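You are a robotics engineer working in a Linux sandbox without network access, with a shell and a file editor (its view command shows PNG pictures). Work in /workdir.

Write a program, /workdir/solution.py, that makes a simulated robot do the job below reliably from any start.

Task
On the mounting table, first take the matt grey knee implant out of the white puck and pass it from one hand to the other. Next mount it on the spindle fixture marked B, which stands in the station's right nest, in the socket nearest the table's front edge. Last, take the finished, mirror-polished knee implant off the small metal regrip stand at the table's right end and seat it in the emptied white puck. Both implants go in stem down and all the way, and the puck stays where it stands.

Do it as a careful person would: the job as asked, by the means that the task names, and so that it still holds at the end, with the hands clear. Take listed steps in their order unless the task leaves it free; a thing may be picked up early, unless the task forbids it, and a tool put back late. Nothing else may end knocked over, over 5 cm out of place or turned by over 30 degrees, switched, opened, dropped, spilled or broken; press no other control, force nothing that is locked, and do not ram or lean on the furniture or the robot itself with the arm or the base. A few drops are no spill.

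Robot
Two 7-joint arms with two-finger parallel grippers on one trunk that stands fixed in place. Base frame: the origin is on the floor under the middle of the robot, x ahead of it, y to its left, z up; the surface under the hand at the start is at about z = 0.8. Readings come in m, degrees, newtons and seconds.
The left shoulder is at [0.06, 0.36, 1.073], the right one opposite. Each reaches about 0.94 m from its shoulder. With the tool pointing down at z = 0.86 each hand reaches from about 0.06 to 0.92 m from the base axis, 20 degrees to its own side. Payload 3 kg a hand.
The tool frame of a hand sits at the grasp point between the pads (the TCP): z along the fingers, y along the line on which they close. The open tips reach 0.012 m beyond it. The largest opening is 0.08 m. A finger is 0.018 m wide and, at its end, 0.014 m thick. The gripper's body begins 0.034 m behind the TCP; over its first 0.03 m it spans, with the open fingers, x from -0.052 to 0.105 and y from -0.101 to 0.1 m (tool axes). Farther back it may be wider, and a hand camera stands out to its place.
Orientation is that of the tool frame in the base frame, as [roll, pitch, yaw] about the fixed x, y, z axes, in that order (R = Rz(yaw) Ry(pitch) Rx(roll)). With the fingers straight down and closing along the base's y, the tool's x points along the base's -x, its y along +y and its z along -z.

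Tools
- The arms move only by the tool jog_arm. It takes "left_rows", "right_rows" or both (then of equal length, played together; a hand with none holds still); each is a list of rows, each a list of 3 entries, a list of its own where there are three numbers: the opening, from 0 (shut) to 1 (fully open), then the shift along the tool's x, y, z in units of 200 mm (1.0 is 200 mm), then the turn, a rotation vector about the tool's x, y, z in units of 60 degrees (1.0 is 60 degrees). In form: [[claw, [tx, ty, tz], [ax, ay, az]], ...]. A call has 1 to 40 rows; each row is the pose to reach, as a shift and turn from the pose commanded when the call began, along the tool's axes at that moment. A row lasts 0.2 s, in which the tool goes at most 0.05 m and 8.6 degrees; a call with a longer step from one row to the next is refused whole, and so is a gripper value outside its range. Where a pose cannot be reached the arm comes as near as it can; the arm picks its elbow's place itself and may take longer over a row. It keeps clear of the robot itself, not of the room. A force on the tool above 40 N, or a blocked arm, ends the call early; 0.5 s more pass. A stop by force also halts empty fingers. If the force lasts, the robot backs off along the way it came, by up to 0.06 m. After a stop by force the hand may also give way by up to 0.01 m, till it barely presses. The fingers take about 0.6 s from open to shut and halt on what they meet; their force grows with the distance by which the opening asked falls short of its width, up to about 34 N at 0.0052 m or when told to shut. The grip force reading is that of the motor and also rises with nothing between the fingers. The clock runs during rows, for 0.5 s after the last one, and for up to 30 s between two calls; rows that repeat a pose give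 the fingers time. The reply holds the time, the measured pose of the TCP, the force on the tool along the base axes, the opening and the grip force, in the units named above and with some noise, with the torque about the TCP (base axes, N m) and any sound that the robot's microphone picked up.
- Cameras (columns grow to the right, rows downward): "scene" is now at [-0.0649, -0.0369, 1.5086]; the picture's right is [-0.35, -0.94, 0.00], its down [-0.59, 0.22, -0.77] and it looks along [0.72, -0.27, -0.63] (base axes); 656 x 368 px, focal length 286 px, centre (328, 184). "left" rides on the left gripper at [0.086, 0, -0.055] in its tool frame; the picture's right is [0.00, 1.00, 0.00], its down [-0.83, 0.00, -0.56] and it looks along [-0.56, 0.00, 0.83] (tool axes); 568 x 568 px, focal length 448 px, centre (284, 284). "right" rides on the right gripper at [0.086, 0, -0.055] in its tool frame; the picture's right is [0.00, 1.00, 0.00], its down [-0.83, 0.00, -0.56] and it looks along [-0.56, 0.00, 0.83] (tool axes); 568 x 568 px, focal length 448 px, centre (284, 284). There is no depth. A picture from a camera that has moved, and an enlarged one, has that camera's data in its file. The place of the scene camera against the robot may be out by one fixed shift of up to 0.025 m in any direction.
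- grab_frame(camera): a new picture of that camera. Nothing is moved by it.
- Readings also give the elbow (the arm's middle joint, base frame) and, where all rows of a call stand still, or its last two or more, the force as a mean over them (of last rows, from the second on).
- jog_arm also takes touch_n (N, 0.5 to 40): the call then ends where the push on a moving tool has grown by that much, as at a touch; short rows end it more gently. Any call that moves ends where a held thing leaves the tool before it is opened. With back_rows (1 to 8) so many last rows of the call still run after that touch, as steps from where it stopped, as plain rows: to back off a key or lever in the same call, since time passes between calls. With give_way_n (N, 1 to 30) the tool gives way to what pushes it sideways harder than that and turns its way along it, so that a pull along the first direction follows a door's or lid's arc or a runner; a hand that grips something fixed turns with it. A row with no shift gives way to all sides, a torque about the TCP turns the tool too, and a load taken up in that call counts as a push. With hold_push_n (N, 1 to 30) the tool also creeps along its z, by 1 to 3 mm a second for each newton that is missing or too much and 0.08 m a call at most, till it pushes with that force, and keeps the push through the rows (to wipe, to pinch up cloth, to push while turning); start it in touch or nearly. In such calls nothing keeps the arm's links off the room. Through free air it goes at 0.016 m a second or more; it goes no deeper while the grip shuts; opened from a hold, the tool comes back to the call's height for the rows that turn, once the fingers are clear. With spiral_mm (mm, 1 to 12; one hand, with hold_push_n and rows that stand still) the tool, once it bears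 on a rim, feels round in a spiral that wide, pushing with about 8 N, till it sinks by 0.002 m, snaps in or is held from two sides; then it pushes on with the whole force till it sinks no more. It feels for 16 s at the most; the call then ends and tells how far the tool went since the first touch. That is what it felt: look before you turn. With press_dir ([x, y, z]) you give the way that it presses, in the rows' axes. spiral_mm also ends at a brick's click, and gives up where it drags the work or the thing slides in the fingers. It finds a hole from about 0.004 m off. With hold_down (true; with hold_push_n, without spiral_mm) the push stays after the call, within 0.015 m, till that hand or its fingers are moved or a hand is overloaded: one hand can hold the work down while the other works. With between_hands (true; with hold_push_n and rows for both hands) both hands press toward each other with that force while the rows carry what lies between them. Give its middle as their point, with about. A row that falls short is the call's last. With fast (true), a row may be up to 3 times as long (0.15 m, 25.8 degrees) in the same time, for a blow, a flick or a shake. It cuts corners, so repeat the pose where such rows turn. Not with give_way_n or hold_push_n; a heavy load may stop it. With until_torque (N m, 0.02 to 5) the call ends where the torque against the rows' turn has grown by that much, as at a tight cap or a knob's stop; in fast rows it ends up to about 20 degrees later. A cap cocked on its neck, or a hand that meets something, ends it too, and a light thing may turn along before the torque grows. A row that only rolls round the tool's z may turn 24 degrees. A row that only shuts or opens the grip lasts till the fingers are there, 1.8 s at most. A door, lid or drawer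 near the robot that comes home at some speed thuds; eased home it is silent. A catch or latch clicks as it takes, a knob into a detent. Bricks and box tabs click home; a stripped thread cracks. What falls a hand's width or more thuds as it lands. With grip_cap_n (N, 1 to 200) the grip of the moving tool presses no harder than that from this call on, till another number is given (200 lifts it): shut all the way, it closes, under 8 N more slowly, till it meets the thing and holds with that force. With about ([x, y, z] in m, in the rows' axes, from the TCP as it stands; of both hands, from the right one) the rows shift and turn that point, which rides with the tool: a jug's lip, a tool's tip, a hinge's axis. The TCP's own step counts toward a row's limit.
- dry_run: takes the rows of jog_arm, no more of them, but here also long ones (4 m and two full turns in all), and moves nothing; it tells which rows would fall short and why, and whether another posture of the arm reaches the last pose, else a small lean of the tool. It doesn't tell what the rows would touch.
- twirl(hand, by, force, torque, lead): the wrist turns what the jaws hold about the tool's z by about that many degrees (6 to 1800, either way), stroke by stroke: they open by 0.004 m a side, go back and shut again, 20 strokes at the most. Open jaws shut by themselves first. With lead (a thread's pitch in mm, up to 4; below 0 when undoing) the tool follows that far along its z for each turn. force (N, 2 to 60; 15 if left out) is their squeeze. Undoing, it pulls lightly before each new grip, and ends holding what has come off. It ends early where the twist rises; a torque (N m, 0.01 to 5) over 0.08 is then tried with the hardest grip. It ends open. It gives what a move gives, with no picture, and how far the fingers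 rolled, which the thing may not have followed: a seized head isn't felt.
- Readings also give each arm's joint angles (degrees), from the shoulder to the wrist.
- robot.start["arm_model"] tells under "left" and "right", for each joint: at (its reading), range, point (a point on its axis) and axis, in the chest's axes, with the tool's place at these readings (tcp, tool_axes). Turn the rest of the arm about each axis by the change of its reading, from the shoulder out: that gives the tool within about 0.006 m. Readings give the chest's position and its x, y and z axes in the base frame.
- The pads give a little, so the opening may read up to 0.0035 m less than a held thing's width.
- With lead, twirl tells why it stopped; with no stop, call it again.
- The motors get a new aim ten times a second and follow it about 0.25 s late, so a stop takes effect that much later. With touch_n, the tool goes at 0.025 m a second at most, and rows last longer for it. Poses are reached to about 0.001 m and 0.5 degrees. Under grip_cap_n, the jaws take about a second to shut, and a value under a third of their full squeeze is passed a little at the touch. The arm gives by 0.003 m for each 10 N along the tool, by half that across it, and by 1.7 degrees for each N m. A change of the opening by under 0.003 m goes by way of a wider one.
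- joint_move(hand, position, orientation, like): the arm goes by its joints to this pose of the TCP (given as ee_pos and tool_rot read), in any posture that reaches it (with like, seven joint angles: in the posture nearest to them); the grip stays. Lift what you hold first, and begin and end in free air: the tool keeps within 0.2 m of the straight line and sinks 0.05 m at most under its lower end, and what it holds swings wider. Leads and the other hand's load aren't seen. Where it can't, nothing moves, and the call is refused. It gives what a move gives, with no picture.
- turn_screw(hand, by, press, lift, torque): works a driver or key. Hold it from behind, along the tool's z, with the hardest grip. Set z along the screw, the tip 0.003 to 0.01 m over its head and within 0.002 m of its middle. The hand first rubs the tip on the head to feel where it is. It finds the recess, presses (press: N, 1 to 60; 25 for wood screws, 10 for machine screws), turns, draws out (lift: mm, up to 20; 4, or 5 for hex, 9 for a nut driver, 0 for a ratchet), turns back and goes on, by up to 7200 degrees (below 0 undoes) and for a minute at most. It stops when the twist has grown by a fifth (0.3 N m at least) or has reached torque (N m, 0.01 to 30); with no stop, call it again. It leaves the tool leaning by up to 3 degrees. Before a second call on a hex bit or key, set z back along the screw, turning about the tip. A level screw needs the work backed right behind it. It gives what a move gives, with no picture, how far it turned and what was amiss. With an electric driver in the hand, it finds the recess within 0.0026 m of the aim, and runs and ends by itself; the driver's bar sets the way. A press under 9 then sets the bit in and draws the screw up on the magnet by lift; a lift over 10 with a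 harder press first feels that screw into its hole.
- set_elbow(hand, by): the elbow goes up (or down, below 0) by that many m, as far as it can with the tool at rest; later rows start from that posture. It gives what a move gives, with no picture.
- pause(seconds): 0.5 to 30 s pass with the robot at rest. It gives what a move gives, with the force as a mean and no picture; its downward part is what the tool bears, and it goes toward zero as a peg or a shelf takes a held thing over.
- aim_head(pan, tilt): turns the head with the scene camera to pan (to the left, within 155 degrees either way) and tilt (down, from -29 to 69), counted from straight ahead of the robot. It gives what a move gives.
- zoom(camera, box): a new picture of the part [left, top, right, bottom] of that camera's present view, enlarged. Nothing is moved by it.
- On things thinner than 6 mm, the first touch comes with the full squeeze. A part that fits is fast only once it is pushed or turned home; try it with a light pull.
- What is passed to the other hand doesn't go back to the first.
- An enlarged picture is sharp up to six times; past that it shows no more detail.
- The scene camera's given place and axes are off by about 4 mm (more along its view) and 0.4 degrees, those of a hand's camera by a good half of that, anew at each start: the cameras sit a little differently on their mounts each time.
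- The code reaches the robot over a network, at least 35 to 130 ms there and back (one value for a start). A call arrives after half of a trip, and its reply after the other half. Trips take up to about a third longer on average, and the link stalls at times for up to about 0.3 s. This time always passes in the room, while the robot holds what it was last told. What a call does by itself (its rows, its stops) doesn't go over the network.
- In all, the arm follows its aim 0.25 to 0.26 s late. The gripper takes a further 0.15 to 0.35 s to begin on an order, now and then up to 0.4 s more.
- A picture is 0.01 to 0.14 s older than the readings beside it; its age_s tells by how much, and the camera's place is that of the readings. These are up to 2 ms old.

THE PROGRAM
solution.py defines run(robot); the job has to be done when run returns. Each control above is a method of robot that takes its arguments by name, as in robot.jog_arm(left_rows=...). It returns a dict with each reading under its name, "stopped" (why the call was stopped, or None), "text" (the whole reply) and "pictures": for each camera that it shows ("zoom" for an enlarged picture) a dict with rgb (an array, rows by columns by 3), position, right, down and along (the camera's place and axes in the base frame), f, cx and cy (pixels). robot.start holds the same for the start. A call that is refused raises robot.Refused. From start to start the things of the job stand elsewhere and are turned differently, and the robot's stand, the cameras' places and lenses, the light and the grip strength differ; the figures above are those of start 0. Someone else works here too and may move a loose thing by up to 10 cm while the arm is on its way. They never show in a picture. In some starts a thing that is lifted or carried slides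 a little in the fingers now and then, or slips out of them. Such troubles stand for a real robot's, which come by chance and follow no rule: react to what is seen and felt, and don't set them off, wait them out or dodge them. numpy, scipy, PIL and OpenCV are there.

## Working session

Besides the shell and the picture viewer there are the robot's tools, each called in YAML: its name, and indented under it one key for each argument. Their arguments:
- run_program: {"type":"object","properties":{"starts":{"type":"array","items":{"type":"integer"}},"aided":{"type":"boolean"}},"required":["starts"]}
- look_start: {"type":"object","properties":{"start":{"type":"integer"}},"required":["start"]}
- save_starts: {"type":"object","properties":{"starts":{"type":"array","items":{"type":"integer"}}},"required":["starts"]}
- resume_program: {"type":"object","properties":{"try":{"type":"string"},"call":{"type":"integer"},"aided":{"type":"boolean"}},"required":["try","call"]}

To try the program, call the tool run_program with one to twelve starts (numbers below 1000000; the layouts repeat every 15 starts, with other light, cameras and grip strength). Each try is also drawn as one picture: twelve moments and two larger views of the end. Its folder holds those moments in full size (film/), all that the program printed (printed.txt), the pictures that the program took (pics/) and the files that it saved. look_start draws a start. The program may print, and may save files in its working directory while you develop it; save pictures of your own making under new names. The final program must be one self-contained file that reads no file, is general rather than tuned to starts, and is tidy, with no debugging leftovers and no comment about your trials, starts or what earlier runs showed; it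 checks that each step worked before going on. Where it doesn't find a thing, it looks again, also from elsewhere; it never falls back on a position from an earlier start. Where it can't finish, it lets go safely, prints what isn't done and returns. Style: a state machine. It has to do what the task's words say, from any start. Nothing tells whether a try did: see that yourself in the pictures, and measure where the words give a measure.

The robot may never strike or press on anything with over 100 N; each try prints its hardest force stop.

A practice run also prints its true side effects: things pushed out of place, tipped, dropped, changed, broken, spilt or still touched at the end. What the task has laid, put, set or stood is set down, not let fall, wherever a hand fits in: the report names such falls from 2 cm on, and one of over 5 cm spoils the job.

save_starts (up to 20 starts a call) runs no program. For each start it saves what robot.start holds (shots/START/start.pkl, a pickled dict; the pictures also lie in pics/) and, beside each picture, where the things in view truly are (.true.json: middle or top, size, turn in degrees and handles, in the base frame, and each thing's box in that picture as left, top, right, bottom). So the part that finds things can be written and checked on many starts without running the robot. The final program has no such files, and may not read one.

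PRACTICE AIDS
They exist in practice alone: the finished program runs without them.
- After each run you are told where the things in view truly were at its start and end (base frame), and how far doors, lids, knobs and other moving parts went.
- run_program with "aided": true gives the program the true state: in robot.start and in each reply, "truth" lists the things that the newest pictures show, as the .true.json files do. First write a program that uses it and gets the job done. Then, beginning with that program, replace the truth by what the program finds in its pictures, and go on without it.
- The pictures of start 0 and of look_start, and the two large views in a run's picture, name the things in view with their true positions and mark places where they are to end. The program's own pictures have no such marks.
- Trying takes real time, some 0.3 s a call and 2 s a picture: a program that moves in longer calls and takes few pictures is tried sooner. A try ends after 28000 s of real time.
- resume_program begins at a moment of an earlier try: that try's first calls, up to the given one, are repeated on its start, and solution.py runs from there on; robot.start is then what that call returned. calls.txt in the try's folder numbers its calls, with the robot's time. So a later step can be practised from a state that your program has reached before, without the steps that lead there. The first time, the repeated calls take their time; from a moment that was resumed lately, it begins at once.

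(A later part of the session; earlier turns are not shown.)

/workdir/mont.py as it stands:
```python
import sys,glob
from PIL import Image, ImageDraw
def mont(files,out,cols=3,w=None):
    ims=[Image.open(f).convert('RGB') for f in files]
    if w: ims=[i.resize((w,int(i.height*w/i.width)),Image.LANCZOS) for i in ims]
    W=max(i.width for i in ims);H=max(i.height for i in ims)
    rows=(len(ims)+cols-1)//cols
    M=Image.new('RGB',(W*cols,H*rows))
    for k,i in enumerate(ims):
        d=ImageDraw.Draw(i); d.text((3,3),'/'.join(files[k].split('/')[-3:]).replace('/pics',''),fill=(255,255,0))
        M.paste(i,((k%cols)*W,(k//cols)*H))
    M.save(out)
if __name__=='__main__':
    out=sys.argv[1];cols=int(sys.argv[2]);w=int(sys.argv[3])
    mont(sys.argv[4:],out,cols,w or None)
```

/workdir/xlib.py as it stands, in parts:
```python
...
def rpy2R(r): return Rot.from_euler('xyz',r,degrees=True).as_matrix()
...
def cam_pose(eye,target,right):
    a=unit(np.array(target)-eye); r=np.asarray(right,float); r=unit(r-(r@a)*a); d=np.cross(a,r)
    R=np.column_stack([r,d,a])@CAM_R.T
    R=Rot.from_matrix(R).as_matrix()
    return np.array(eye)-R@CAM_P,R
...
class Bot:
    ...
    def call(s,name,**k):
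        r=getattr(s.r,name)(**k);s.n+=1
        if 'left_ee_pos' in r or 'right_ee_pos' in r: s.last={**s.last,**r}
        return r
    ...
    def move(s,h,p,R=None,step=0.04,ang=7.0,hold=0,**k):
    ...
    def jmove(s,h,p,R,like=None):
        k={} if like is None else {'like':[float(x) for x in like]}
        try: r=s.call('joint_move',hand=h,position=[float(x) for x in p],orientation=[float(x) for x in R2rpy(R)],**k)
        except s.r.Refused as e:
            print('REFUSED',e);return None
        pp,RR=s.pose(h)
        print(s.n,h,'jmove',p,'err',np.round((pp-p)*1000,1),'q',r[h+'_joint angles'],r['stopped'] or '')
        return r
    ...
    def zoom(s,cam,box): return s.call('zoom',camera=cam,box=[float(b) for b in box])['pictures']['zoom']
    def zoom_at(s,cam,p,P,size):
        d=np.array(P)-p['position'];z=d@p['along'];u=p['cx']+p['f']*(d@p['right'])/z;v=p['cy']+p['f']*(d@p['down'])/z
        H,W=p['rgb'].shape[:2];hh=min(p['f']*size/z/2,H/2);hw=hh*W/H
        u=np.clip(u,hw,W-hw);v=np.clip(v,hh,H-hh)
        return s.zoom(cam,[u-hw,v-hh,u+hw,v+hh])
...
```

run_program:
  starts: [0]
  aided: true

```text
start 0: the program ran to its end; ended at 36 s after 33 calls; force stops 0; side effects: none; picture: runs/005_start0/film.png
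truly, at the start (base frame, m): matt knee implant middle [0.53, -0.3, 0.859], turned -90.0 degrees; fixture B socket 1 top [0.845, -0.01, 1.03], turned -110.0 degrees; polished knee implant middle [0.695, -0.65, 1.029], turned -30.0 degrees; white puck socket top [0.53, -0.3, 0.82], turned -90.0 degrees; spindle fixture middle [0.9, -0.01, 1.19], turned -90.0 degrees
truly, at the end (base frame, m): matt knee implant middle [0.53, -0.3, 0.859], turned -90.0 degrees; fixture B socket 1 top [0.845, -0.01, 1.03], turned -110.0 degrees; polished knee implant middle [0.695, -0.65, 1.029], turned -30.0 degrees; white puck socket top [0.53, -0.3, 0.82], turned -90.0 degrees; carrier puck middle [0.53, -0.3, 0.823], turned -90.0 degrees; right table drawer middle [0.621, -0.568, 0.665], slid to 0.0 (shut 0.0, open 0.38)
truly, parts that move: right table drawer slides from 0 (shut) to 380 (open) mm: 0 at the start, 0 to 0 on the way, 0 at the end; right turning nest turns from 0 (shut) to 360 (open) degrees: -0 at the start, -0 to -0 on the way, -0 at the end
1 left move [0.45 0.25 1.25] err [-1.3 -0.6  0.1] ang 0 F [0.0, -1.2, -0.1] q [28.7, -27.8, -9.8, 119.8, -4.4, 87.5, 20.2] 
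2 right move [ 0.45 -0.4   1.15] err [-0.7 -0.6  0. ] ang 0 F [0.5, -0.1, 0.1] q [-4.2, -30.3, -1.4, 136.8, -0.8, 73.5, -5.2] 
[0.4491, -0.4006, 1.1501]
4 right move [ 0.5656 -0.3     0.988 ] err [ 1.1  3.5 -1.2] ang 0.2 F [0.0, 0.2, -0.7] q [1.1, 18.5, 5.2, 104.3, 1.9, 89.4, 6.1] 
7 right move [ 0.4664 -0.3     0.9981] err [-0.1 -1.3  0.8] ang 0.2 F [0.1, -0.1, 0.2] q [2.3, -20.9, 6.3, 153.9, 2.3, 41.1, 6.5] 
10 right move [ 0.4767 -0.2467  0.992 ] err [ 1.3 -2.1 -0.1] ang 0.2 F [-0.8, 0.8, -0.4] q [-6.7, -17.1, 24.4, 150.1, -4.0, 40.4, 65.2] 
13 right move [ 0.53   -0.2134  0.985 ] err [-1.9  0.6 -0.2] ang 0.3 F [0.3, 1.0, 0.4] q [-71.0, -43.2, 87.4, 130.2, 31.8, 61.2, 85.7] 
16 right move [ 0.47   -0.3     1.0206] err [-0.  -0.6  0.4] ang 0.5 F [-0.6, -0.4, 0.5] q [-38.6, -27.6, 45.6, 146.4, 23.8, 56.0, -9.9] 
19 right move [ 0.4613 -0.3687  0.977 ] err [ 0.3 -0.2  0.1] ang 0.6 F [-0.5, 0.0, -0.5] q [-23.4, -22.5, 20.7, 159.0, 42.2, 35.9, -81.8] 
22 right move [ 0.53   -0.389   0.9712] err [1.3 1.5 0.2] ang 0.4 F [-0.5, -0.3, 0.6] q [-22.8, -2.7, 13.6, 137.6, 27.7, 51.7, -118.1] 
25 right move [ 0.5858 -0.3558  0.9785] err [-0.2 -0.3 -0.8] ang 0.3 F [-0.4, 0.3, 0.0] q [-18.8, 9.3, 16.5, 119.9, 8.8, 63.4, -141.8] 
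28 right move [ 0.598 -0.306  0.985] err [-1.   0.2  0. ] ang 0.1 F [0.0, 0.6, 0.7] q [-15.2, 10.4, 21.2, 117.3, -1.9, 63.5, -167.9] 
31 right move [ 0.53   -0.3823  1.0537] err [ 0.2 -1.9  1.4] ang 0.2 F [-0.4, 0.3, -0.7] q [-19.8, -12.5, 16.3, 134.5, 4.1, 57.7, -96.2]
```

```bash
cd /workdir; python3 mont.py tmp/a.png 4 500 runs/005_start0/pics/*_zoom.png; ls runs/005_start0/pics/
```

```text
000_left.json
000_left.png
000_right.json
000_right.png
000_scene.json
000_scene.png
006_right.json
006_right.png
007_zoom.json
007_zoom.png
009_right.json
009_right.png
010_zoom.json
010_zoom.png
013_right.json
013_right.png
014_zoom.json
014_zoom.png
016_right.json
016_right.png
017_zoom.json
017_zoom.png
020_right.json
020_right.png
021_zoom.json
021_zoom.png
023_right.json
023_right.png
024_zoom.json
024_zoom.png
027_right.json
027_right.png
028_zoom.json
028_zoom.png
030_right.json
030_right.png
031_zoom.json
031_zoom.png
034_right.json
034_right.png
035_zoom.json
035_zoom.png
037_right.json
037_right.png
038_zoom.json
038_zoom.png
```

View /workdir/tmp/a.png

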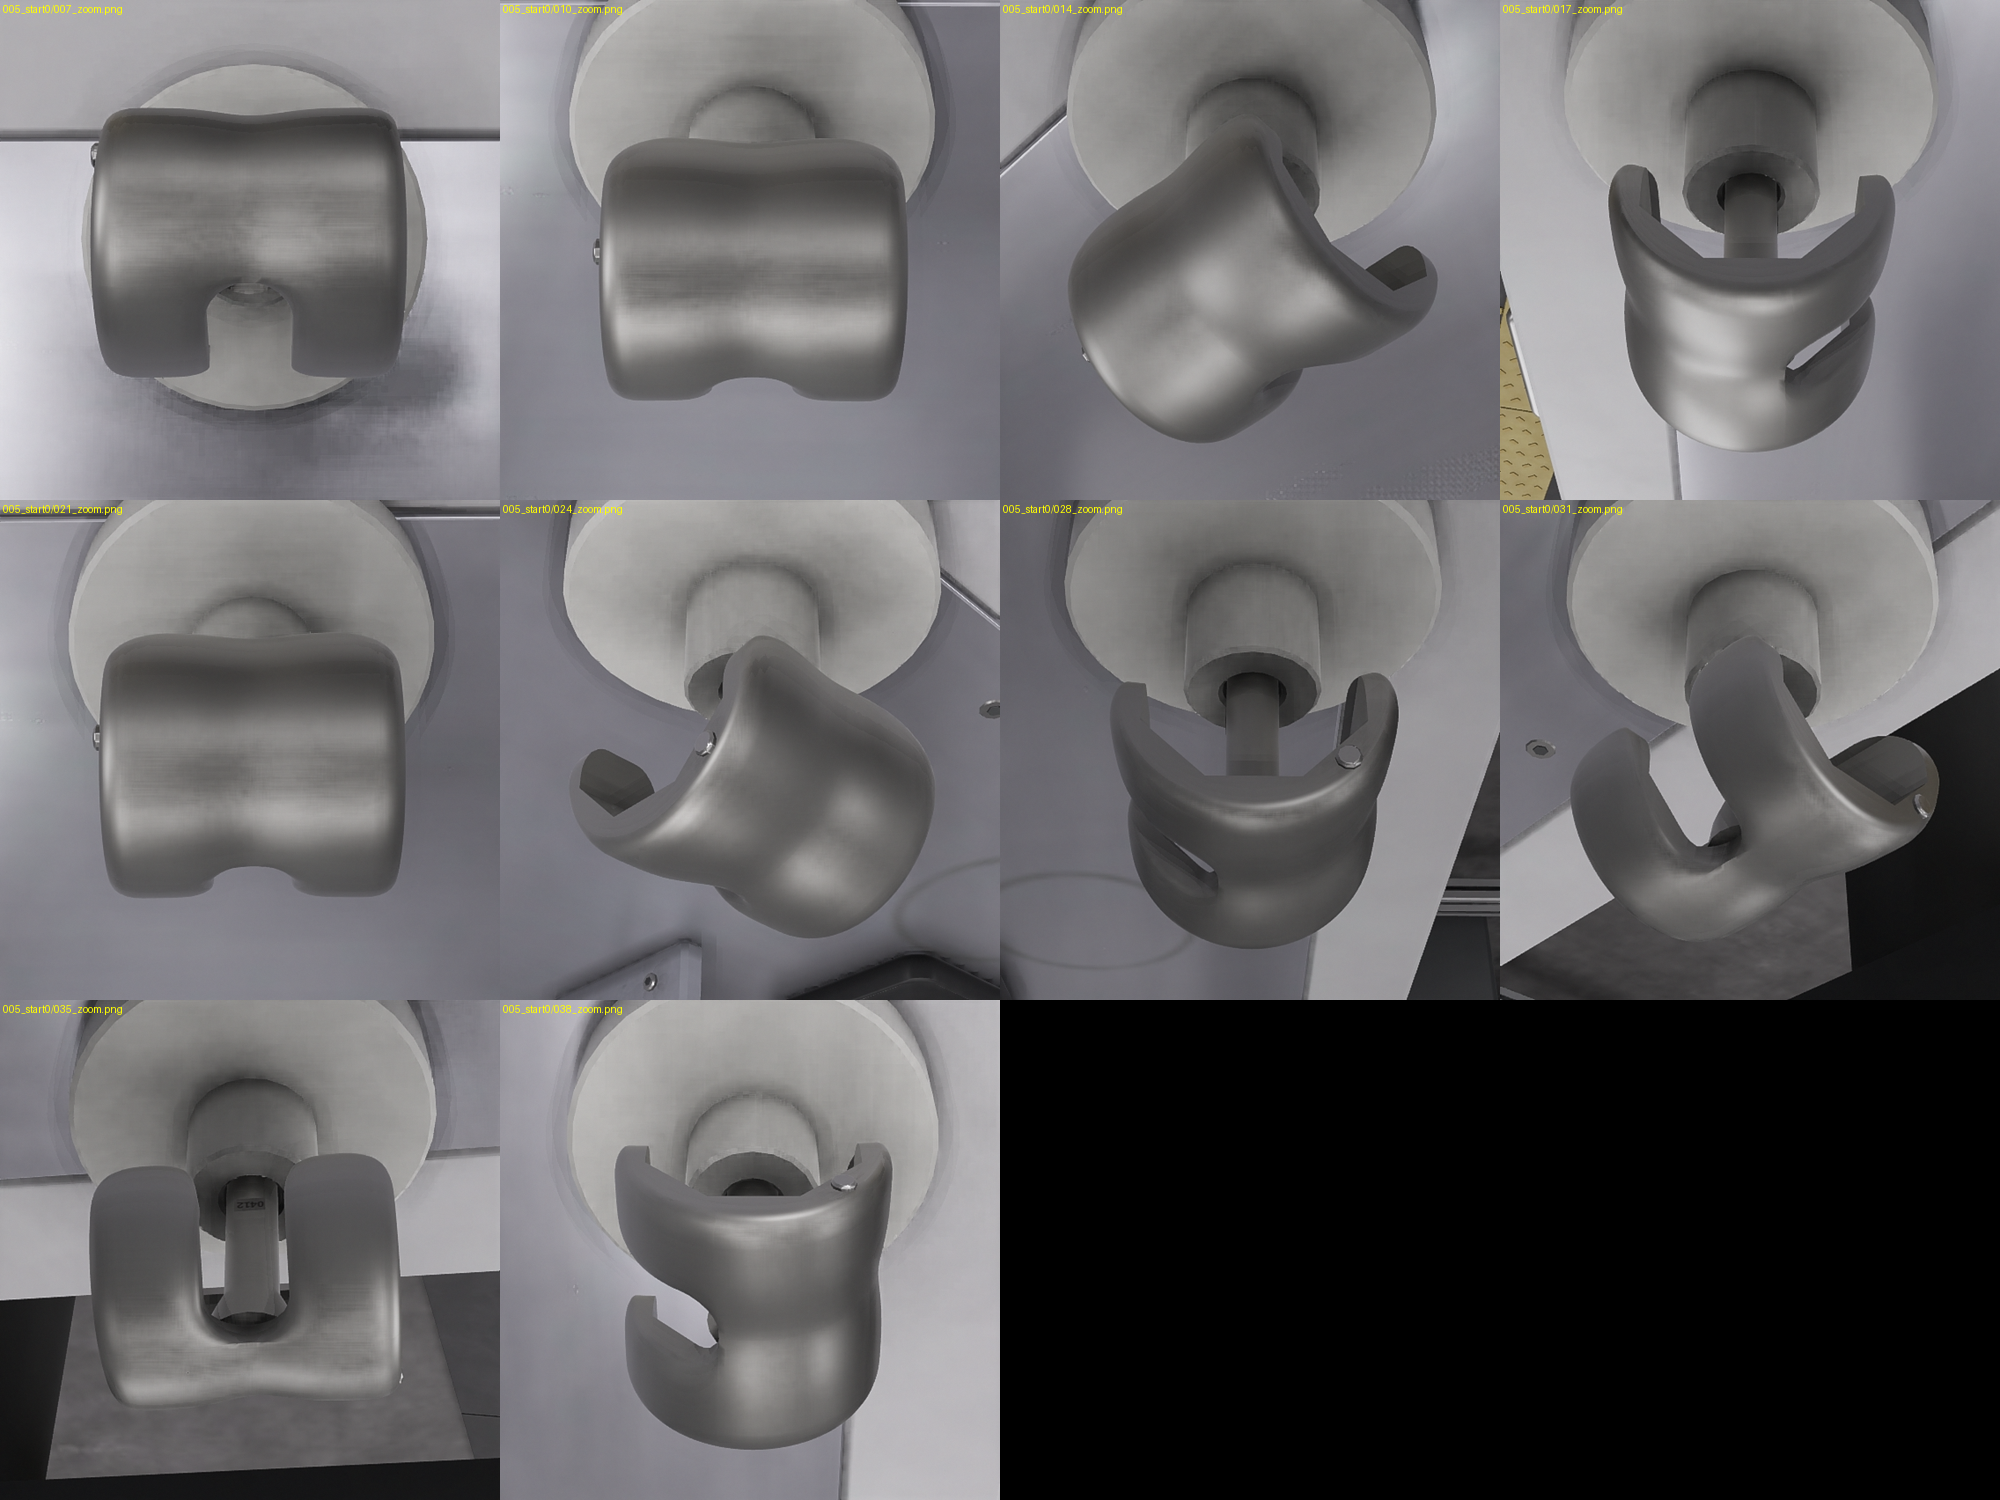

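```bash
cd /workdir; cat >> xlib.py <<'EOF'
def dirv(az,el): return np.array([np.cos(np.radians(az))*np.cos(np.radians(el)),np.sin(np.radians(az))*np.cos(np.radians(el)),np.sin(np.radians(el))])
def view(b,h,M,az,el,d,sgn,size,joint=False):
    dv=dirv(az,el);right=sgn*np.cross([0,0,1],dv)
    p,R=cam_pose(M+d*dv,M,right)
    if joint:
        if b.jmove(h,p,R) is None: return
    b.move(h,p,R,hold=2)
    pic=b.pic(h)
    if size: b.zoom_at(h,pic,M,size)
    return pic
EOF
cat > x1.py <<'EOF'
def run(robot):
    b=Bot(robot)
    M=np.array([0.695,-0.65,1.03]); 
    b.move('left',[0.45,0.25,1.25])
    for az,el,d,sgn in [(180,88,0.25,-1),(180,50,0.26,-1),(150,35,0.26,-1),(120,30,0.26,-1),(90,35,0.26,-1),(60,35,0.26,-1),(150,56,0.3,-1),(240,35,0.26,-1),(200,35,0.26,-1)]:
        view(b,'right',M,az,el,d,sgn,0.14)
    b.move('right',[0.45,-0.45,1.25],rpy2R([180,0,180]))
    r=b.call('aim_head',pan=0,tilt=15)
    b.pic('scene')
    b.zoom('scene',[228,100,428,300])
    F=np.array([0.845,-0.01,1.06])
    view(b,'left',F,180,45,0.35,-1,0.2)
    view(b,'left',F,140,30,0.35,-1,0.2)
    view(b,'left',F,180,15,0.40,-1,0.2)
    view(b,'left',F,110,15,0.40,-1,0.2)
EOF
cat xlib.py x1.py > solution.py
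```

```text
(no output)
```

run_program:
  starts: [0]
  aided: true

```text
start 0: the program ran to its end; ended at 46 s after 44 calls; force stops 0; side effects: none; picture: runs/006_start0/film.png
truly, at the start (base frame, m): matt knee implant middle [0.53, -0.3, 0.859], turned -90.0 degrees; fixture B socket 1 top [0.845, -0.01, 1.03], turned -110.0 degrees; polished knee implant middle [0.695, -0.65, 1.029], turned -30.0 degrees; white puck socket top [0.53, -0.3, 0.82], turned -90.0 degrees; spindle fixture middle [0.9, -0.01, 1.19], turned -90.0 degrees
truly, at the end (base frame, m): matt knee implant middle [0.53, -0.3, 0.859], turned -90.0 degrees; fixture B socket 1 top [0.845, -0.01, 1.03], turned -110.0 degrees; polished knee implant middle [0.695, -0.65, 1.029], turned -30.0 degrees; white puck socket top [0.53, -0.3, 0.82], turned -90.0 degrees; spindle fixture middle [0.9, 0.31, 1.19], turned -90.0 degrees; left turning nest middle [0.9, 0.31, 0.959], turned to 0.0 degrees (shut 0.0, open 360.0); spindle fixture middle [0.9, -0.01, 1.19], turned -90.0 degrees; right turning nest middle [0.9, -0.01, 0.959], turned to -0.0 degrees (shut 0.0, open 360.0); catch tray middle [0.695, 0.3, 0.807], turned -90.0 degrees; hold-down plate middle [0.902, 0.31, 1.523], slid to -0.0 (shut 0.0, open 0.08)
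truly, parts that move: right turning nest turns from 0 (shut) to 360 (open) degrees: -0 at the start, -0 to -0 on the way, -0 at the end; left turning nest turns from 0 (shut) to 360 (open) degrees: 0 at the start, 0 to 0 on the way, 0 at the end; hold-down plate slides from 0 (shut) to 80 (open) mm: -0 at the start, -0 to -0 on the way, -0 at the end
1 left move [0.45 0.25 1.25] err [-0.6 -0.9  0.1] ang 0 F [0.2, -1.2, -0.3] q [28.7, -27.6, -9.8, 119.7, -4.3, 87.6, 20.1] 
2 right move [ 0.7296 -0.65    1.188 ] err [-81.8  57.5  17.7] ang 9.4 F [0.5, -0.1, 0.3] q [-14.5, 43.8, -10.9, 30.9, -2.1, 126.7, -24.8] 
5 right move [ 0.6186 -0.65    1.1834] err [-1.2  1.6  0.3] ang 0.4 F [0.8, -0.8, 0.5] q [-17.2, 9.0, -11.9, 91.9, 4.8, 74.7, -29.9] 
8 right move [ 0.5967 -0.5932  1.1584] err [-1.6  1.  -0.6] ang 0.4 F [-0.1, -0.3, 0.2] q [-14.0, -7.3, -8.7, 120.7, -4.7, 45.6, 9.8] 
11 right move [ 0.6329 -0.5424  1.148 ] err [ 1.2 -1.6 -1.7] ang 0.5 F [0.4, -0.4, -0.6] q [-13.1, -1.8, -0.5, 115.3, -24.4, 51.0, 59.2] 
14 right move [ 0.695  -0.5365  1.1584] err [-1.9  0.8  1.4] ang 0.3 F [1.0, 0.0, -0.6] q [-10.0, 14.8, 0.0, 88.3, -21.2, 74.1, 85.6] 
17 right move [ 0.7518 -0.5517  1.1584] err [ 1.3 -1.5  0.3] ang 0.3 F [-0.4, -0.9, -0.3] q [-7.6, 43.9, -4.5, 40.9, -16.9, 101.6, 106.4] 
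20 right move [ 0.6237 -0.6088  1.2237] err [-0.3  0.4  0.6] ang 0.2 F [-0.3, 0.1, 0.2] q [-27.0, 10.9, 3.7, 81.9, -0.8, 87.3, 6.8] 
23 right move [ 0.6382 -0.7483  1.1584] err [ 1.   0.9 -1.2] ang 0.3 F [-0.1, 0.2, -1.0] q [-45.4, 30.1, 8.6, 64.9, 16.3, 88.6, -98.7] 
26 right move [ 0.5883 -0.6888  1.1584] err [0.7 0.9 1.2] ang 0.2 F [0.3, 0.2, 0.4] q [-41.5, 3.8, 5.6, 104.8, 19.3, 60.8, -63.7] 
29 right move [ 0.45 -0.45  1.25] err [-4.8  0.9 -2. ] ang 0.5 F [-0.2, 0.2, -0.3] q [-38.4, -31.1, 18.8, 121.4, 9.3, 88.1, -22.3] 
33 left move [ 0.6919 -0.01    1.2698] err [-2.9  3.7 -1.4] ang 0.2 F [-0.2, -0.5, -0.4] q [33.0, 44.8, -3.5, 23.7, -3.1, 102.3, 29.9] 
36 left move [0.6901 0.12   1.223 ] err [ 1.1  3.6 -1.7] ang 0.1 F [0.5, 0.4, -0.2] q [22.0, 6.3, -3.6, 96.5, 12.0, 53.5, -26.8] 
39 left move [ 0.5592 -0.01    1.1781] err [-1.8 -0.4  4.3] ang 0.0 F [-0.2, -0.1, 0.0] q [29.7, -4.4, 10.8, 118.1, -39.6, 40.4, 65.7] 
42 left move [0.7472 0.2586 1.1781] err [ 0.1 -1.  -3.1] ang 0.3 F [0.4, -0.5, -0.2] q [18.8, 17.0, -22.2, 89.6, 49.0, 68.4, -88.2]
```

```bash
cd /workdir; ls runs/006_start0/pics/*.png | tr '\n' ' '; Z=($(ls runs/006_start0/pics/*_zoom.png)); python3 mont.py tmp/a.png 3 568 ${Z[@]:0:9};  python3 mont.py tmp/b.png 3 600 $(ls runs/006_start0/pics/*_scene.png | tail -1) ${Z[@]:9} $(ls runs/006_start0/pics/*_left.png | tail -3)
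```

```text
runs/006_start0/pics/000_left.png runs/006_start0/pics/000_right.png runs/006_start0/pics/000_scene.png runs/006_start0/pics/004_right.png runs/006_start0/pics/005_zoom.png runs/006_start0/pics/007_right.png runs/006_start0/pics/008_zoom.png runs/006_start0/pics/010_right.png runs/006_start0/pics/011_zoom.png runs/006_start0/pics/014_right.png runs/006_start0/pics/015_zoom.png runs/006_start0/pics/017_right.png runs/006_start0/pics/018_zoom.png runs/006_start0/pics/021_right.png runs/006_start0/pics/022_zoom.png runs/006_start0/pics/024_right.png runs/006_start0/pics/025_zoom.png runs/006_start0/pics/028_right.png runs/006_start0/pics/029_zoom.png runs/006_start0/pics/031_right.png runs/006_start0/pics/032_zoom.png runs/006_start0/pics/036_scene.png runs/006_start0/pics/037_zoom.png runs/006_start0/pics/039_left.png runs/006_start0/pics/040_zoom.png runs/006_start0/pics/043_left.png runs/006_start0/pics/044_zoom.png runs/006_start0/pics/046_left.png runs/006_start0/pics/047_zoom.png runs/006_start0/pics/050_left.png runs/006_start0/pics/051_zoom.png 
```

View /workdir/tmp/a.png

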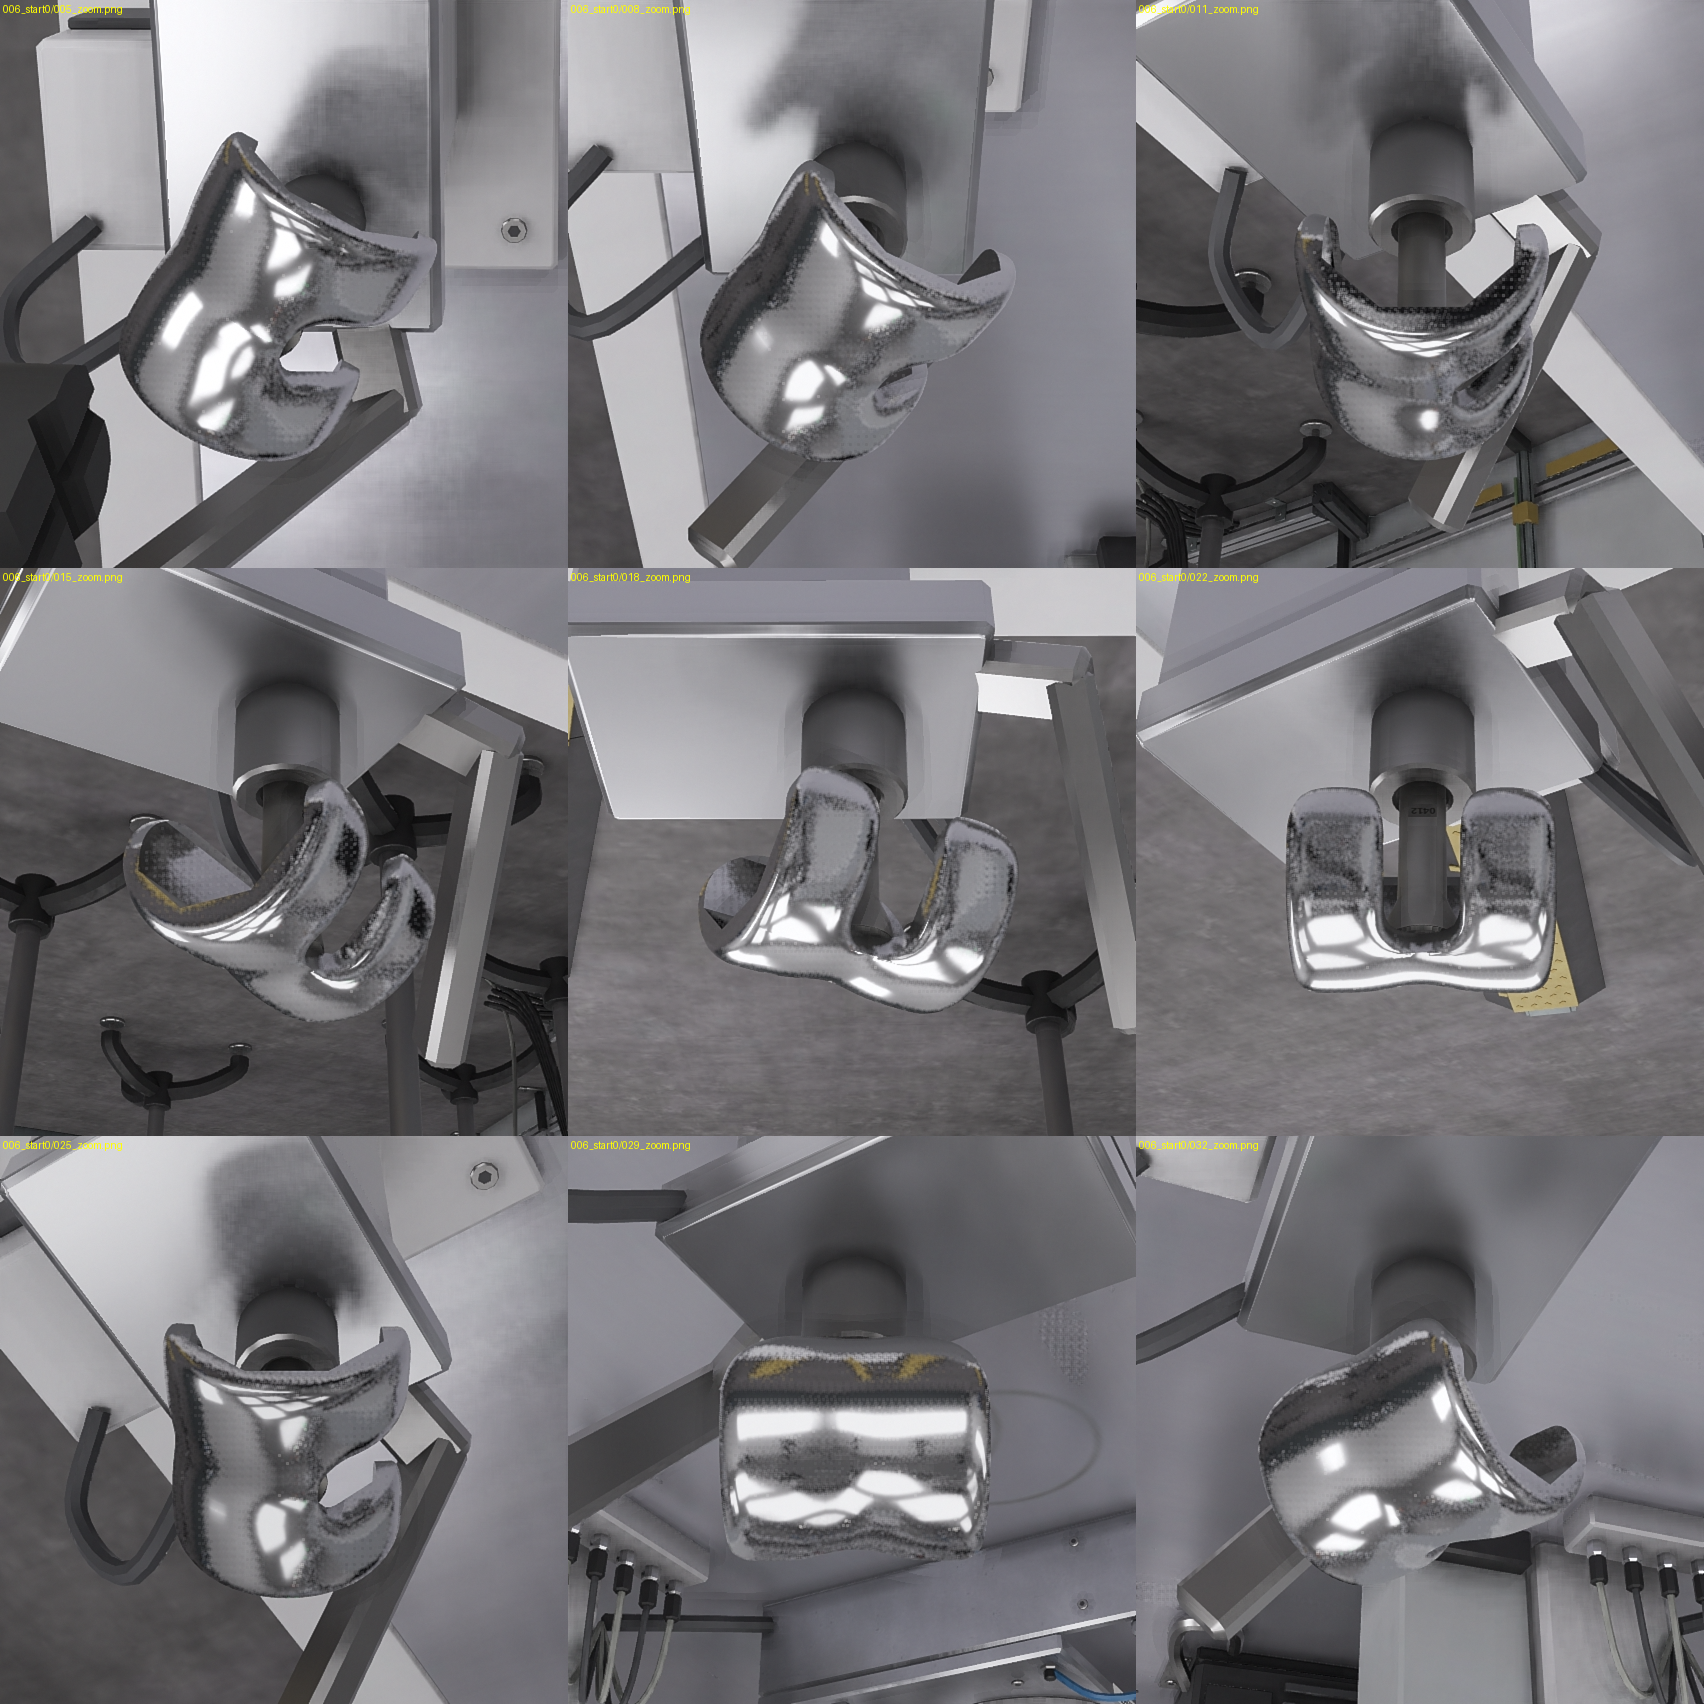

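View /workdir/tmp/b.png

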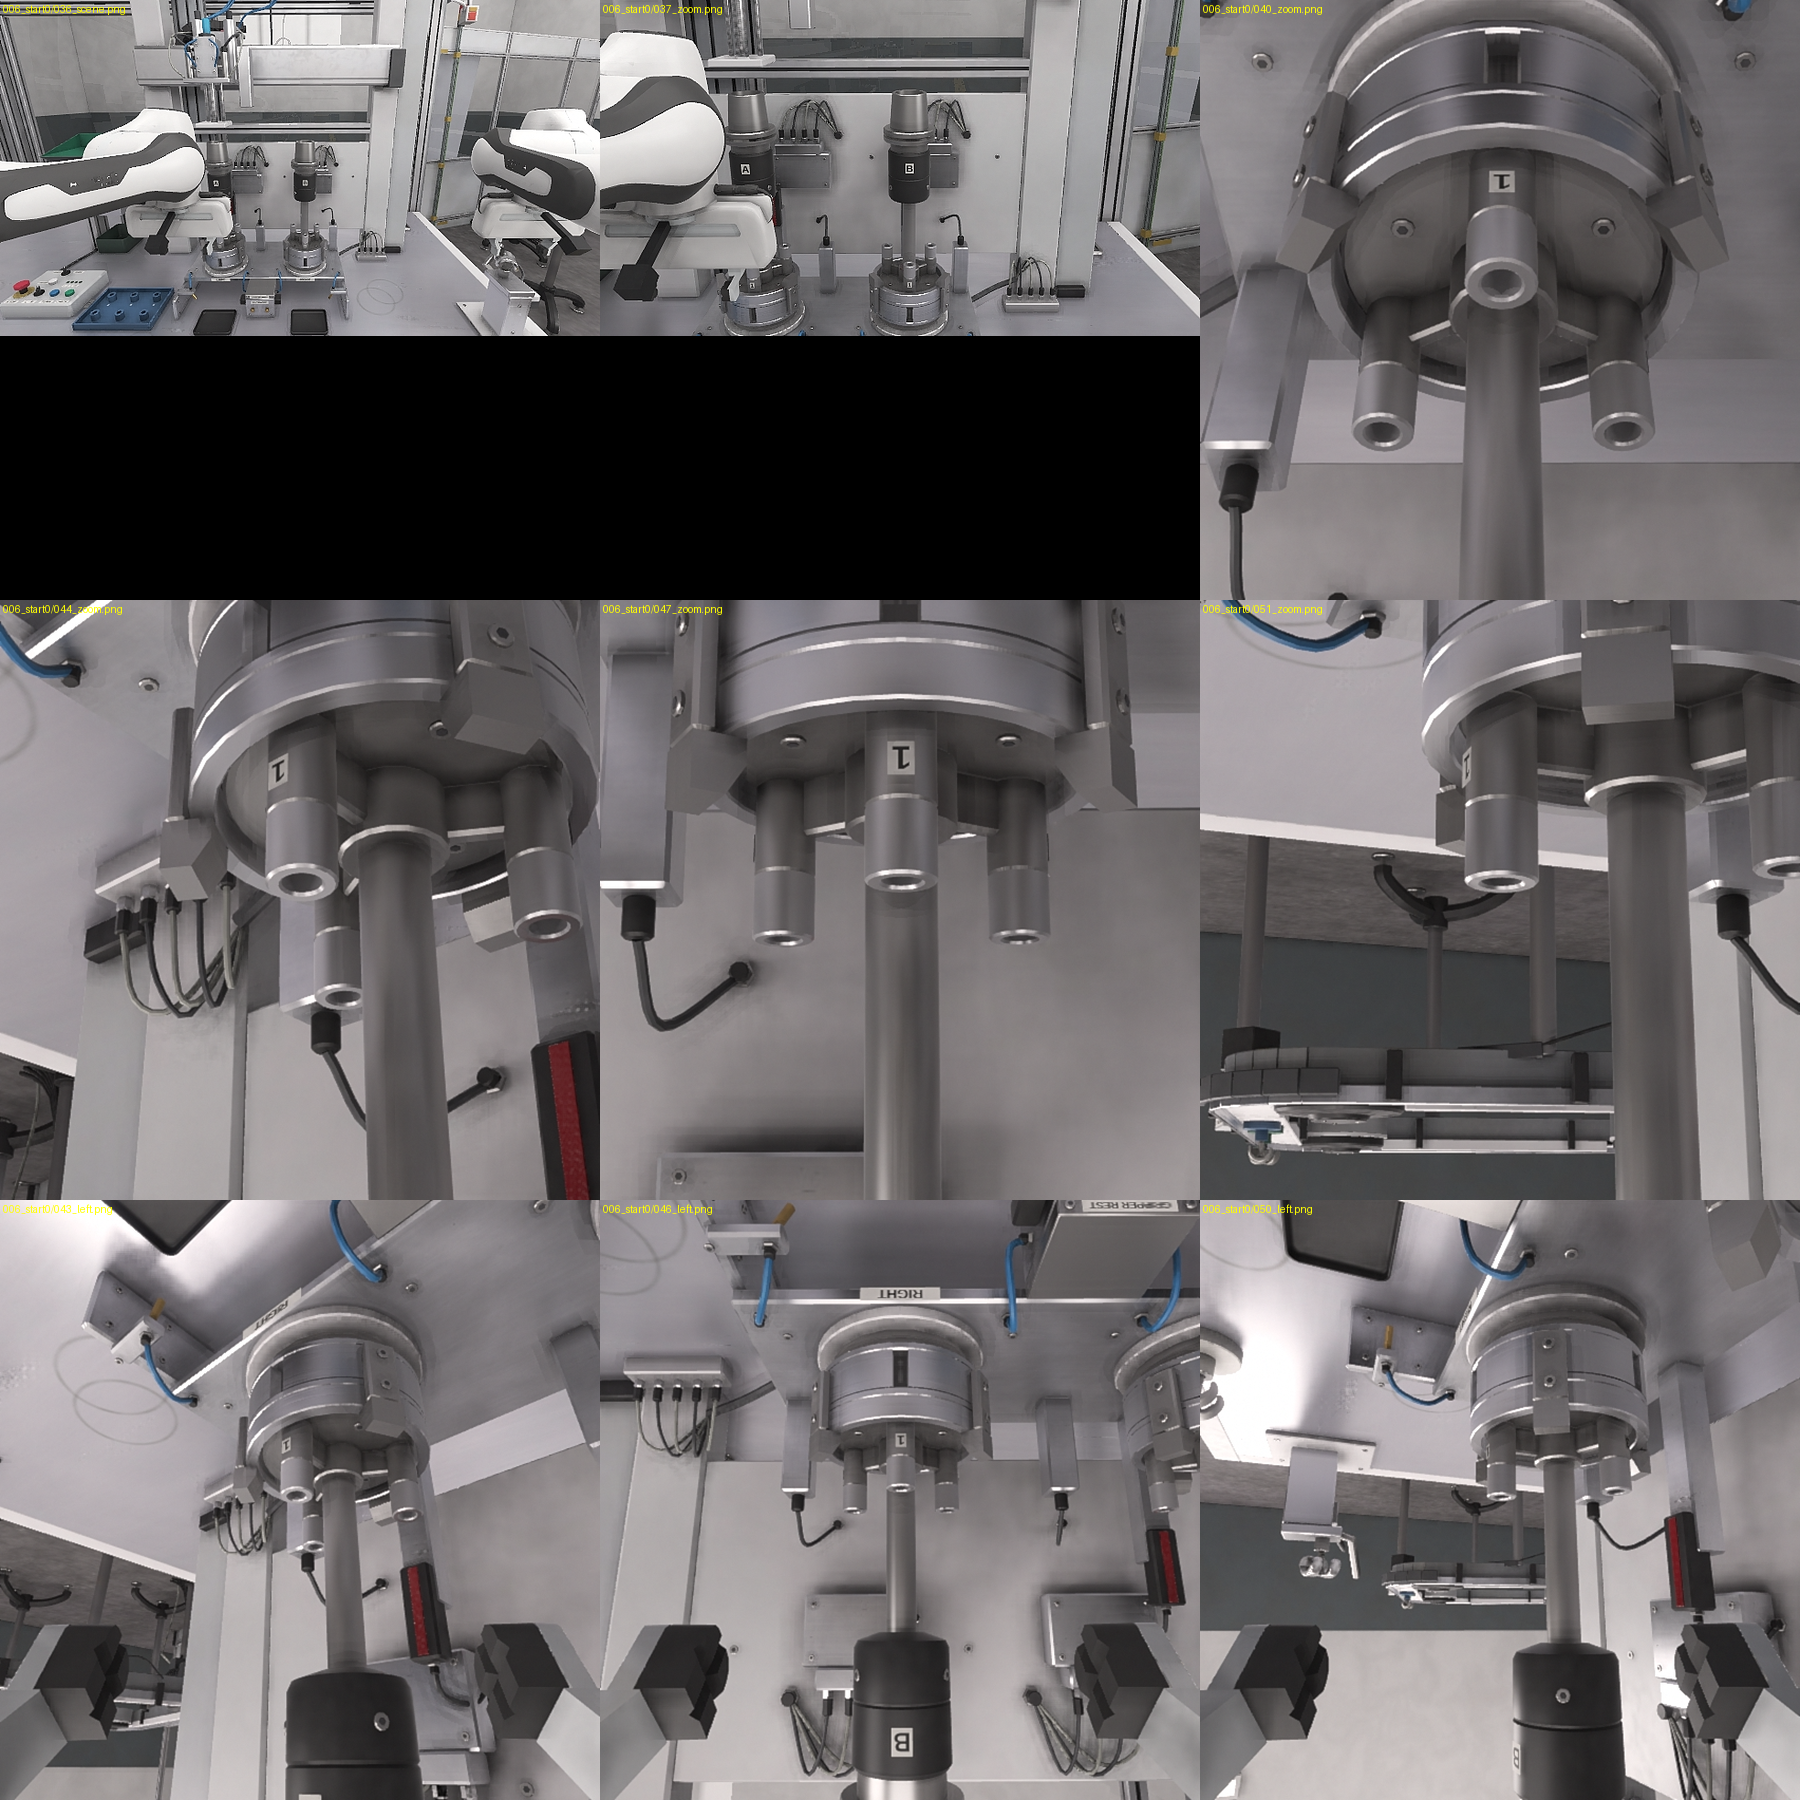

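save_starts:
  starts: [15,16,17,18,19,20,21,22,23,24,25,26,27,28,29,39,54,1009,1014,1000]

```text
shots/15: start.pkl, pics/000_scene.true.json, pics/000_right.true.json, pics/000_left.true.json
shots/16: start.pkl, pics/000_scene.true.json, pics/000_right.true.json, pics/000_left.true.json
shots/17: start.pkl, pics/000_scene.true.json, pics/000_right.true.json, pics/000_left.true.json
shots/18: start.pkl, pics/000_scene.true.json, pics/000_right.true.json, pics/000_left.true.json
shots/19: start.pkl, pics/000_scene.true.json, pics/000_right.true.json, pics/000_left.true.json
shots/20: start.pkl, pics/000_scene.true.json, pics/000_right.true.json, pics/000_left.true.json
shots/21: start.pkl, pics/000_scene.true.json, pics/000_right.true.json, pics/000_left.true.json
shots/22: start.pkl, pics/000_scene.true.json, pics/000_right.true.json, pics/000_left.true.json
shots/23: start.pkl, pics/000_scene.true.json, pics/000_right.true.json, pics/000_left.true.json
shots/24: start.pkl, pics/000_scene.true.json, pics/000_right.true.json, pics/000_left.true.json
shots/25: start.pkl, pics/000_scene.true.json, pics/000_right.true.json, pics/000_left.true.json
shots/26: start.pkl, pics/000_scene.true.json, pics/000_right.true.json, pics/000_left.true.json
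shots/27: start.pkl, pics/000_scene.true.json, pics/000_right.true.json, pics/000_left.true.json
shots/28: start.pkl, pics/000_scene.true.json, pics/000_right.true.json, pics/000_left.true.json
shots/29: start.pkl, pics/000_scene.true.json, pics/000_right.true.json, pics/000_left.true.json
shots/39: start.pkl, pics/000_scene.true.json, pics/000_right.true.json, pics/000_left.true.json
shots/54: start.pkl, pics/000_scene.true.json, pics/000_right.true.json, pics/000_left.true.json
shots/1009: start.pkl, pics/000_scene.true.json, pics/000_right.true.json, pics/000_left.true.json
shots/1014: start.pkl, pics/000_scene.true.json, pics/000_right.true.json, pics/000_left.true.json
shots/1000: start.pkl, pics/000_scene.true.json, pics/000_right.true.json, pics/000_left.true.json
```

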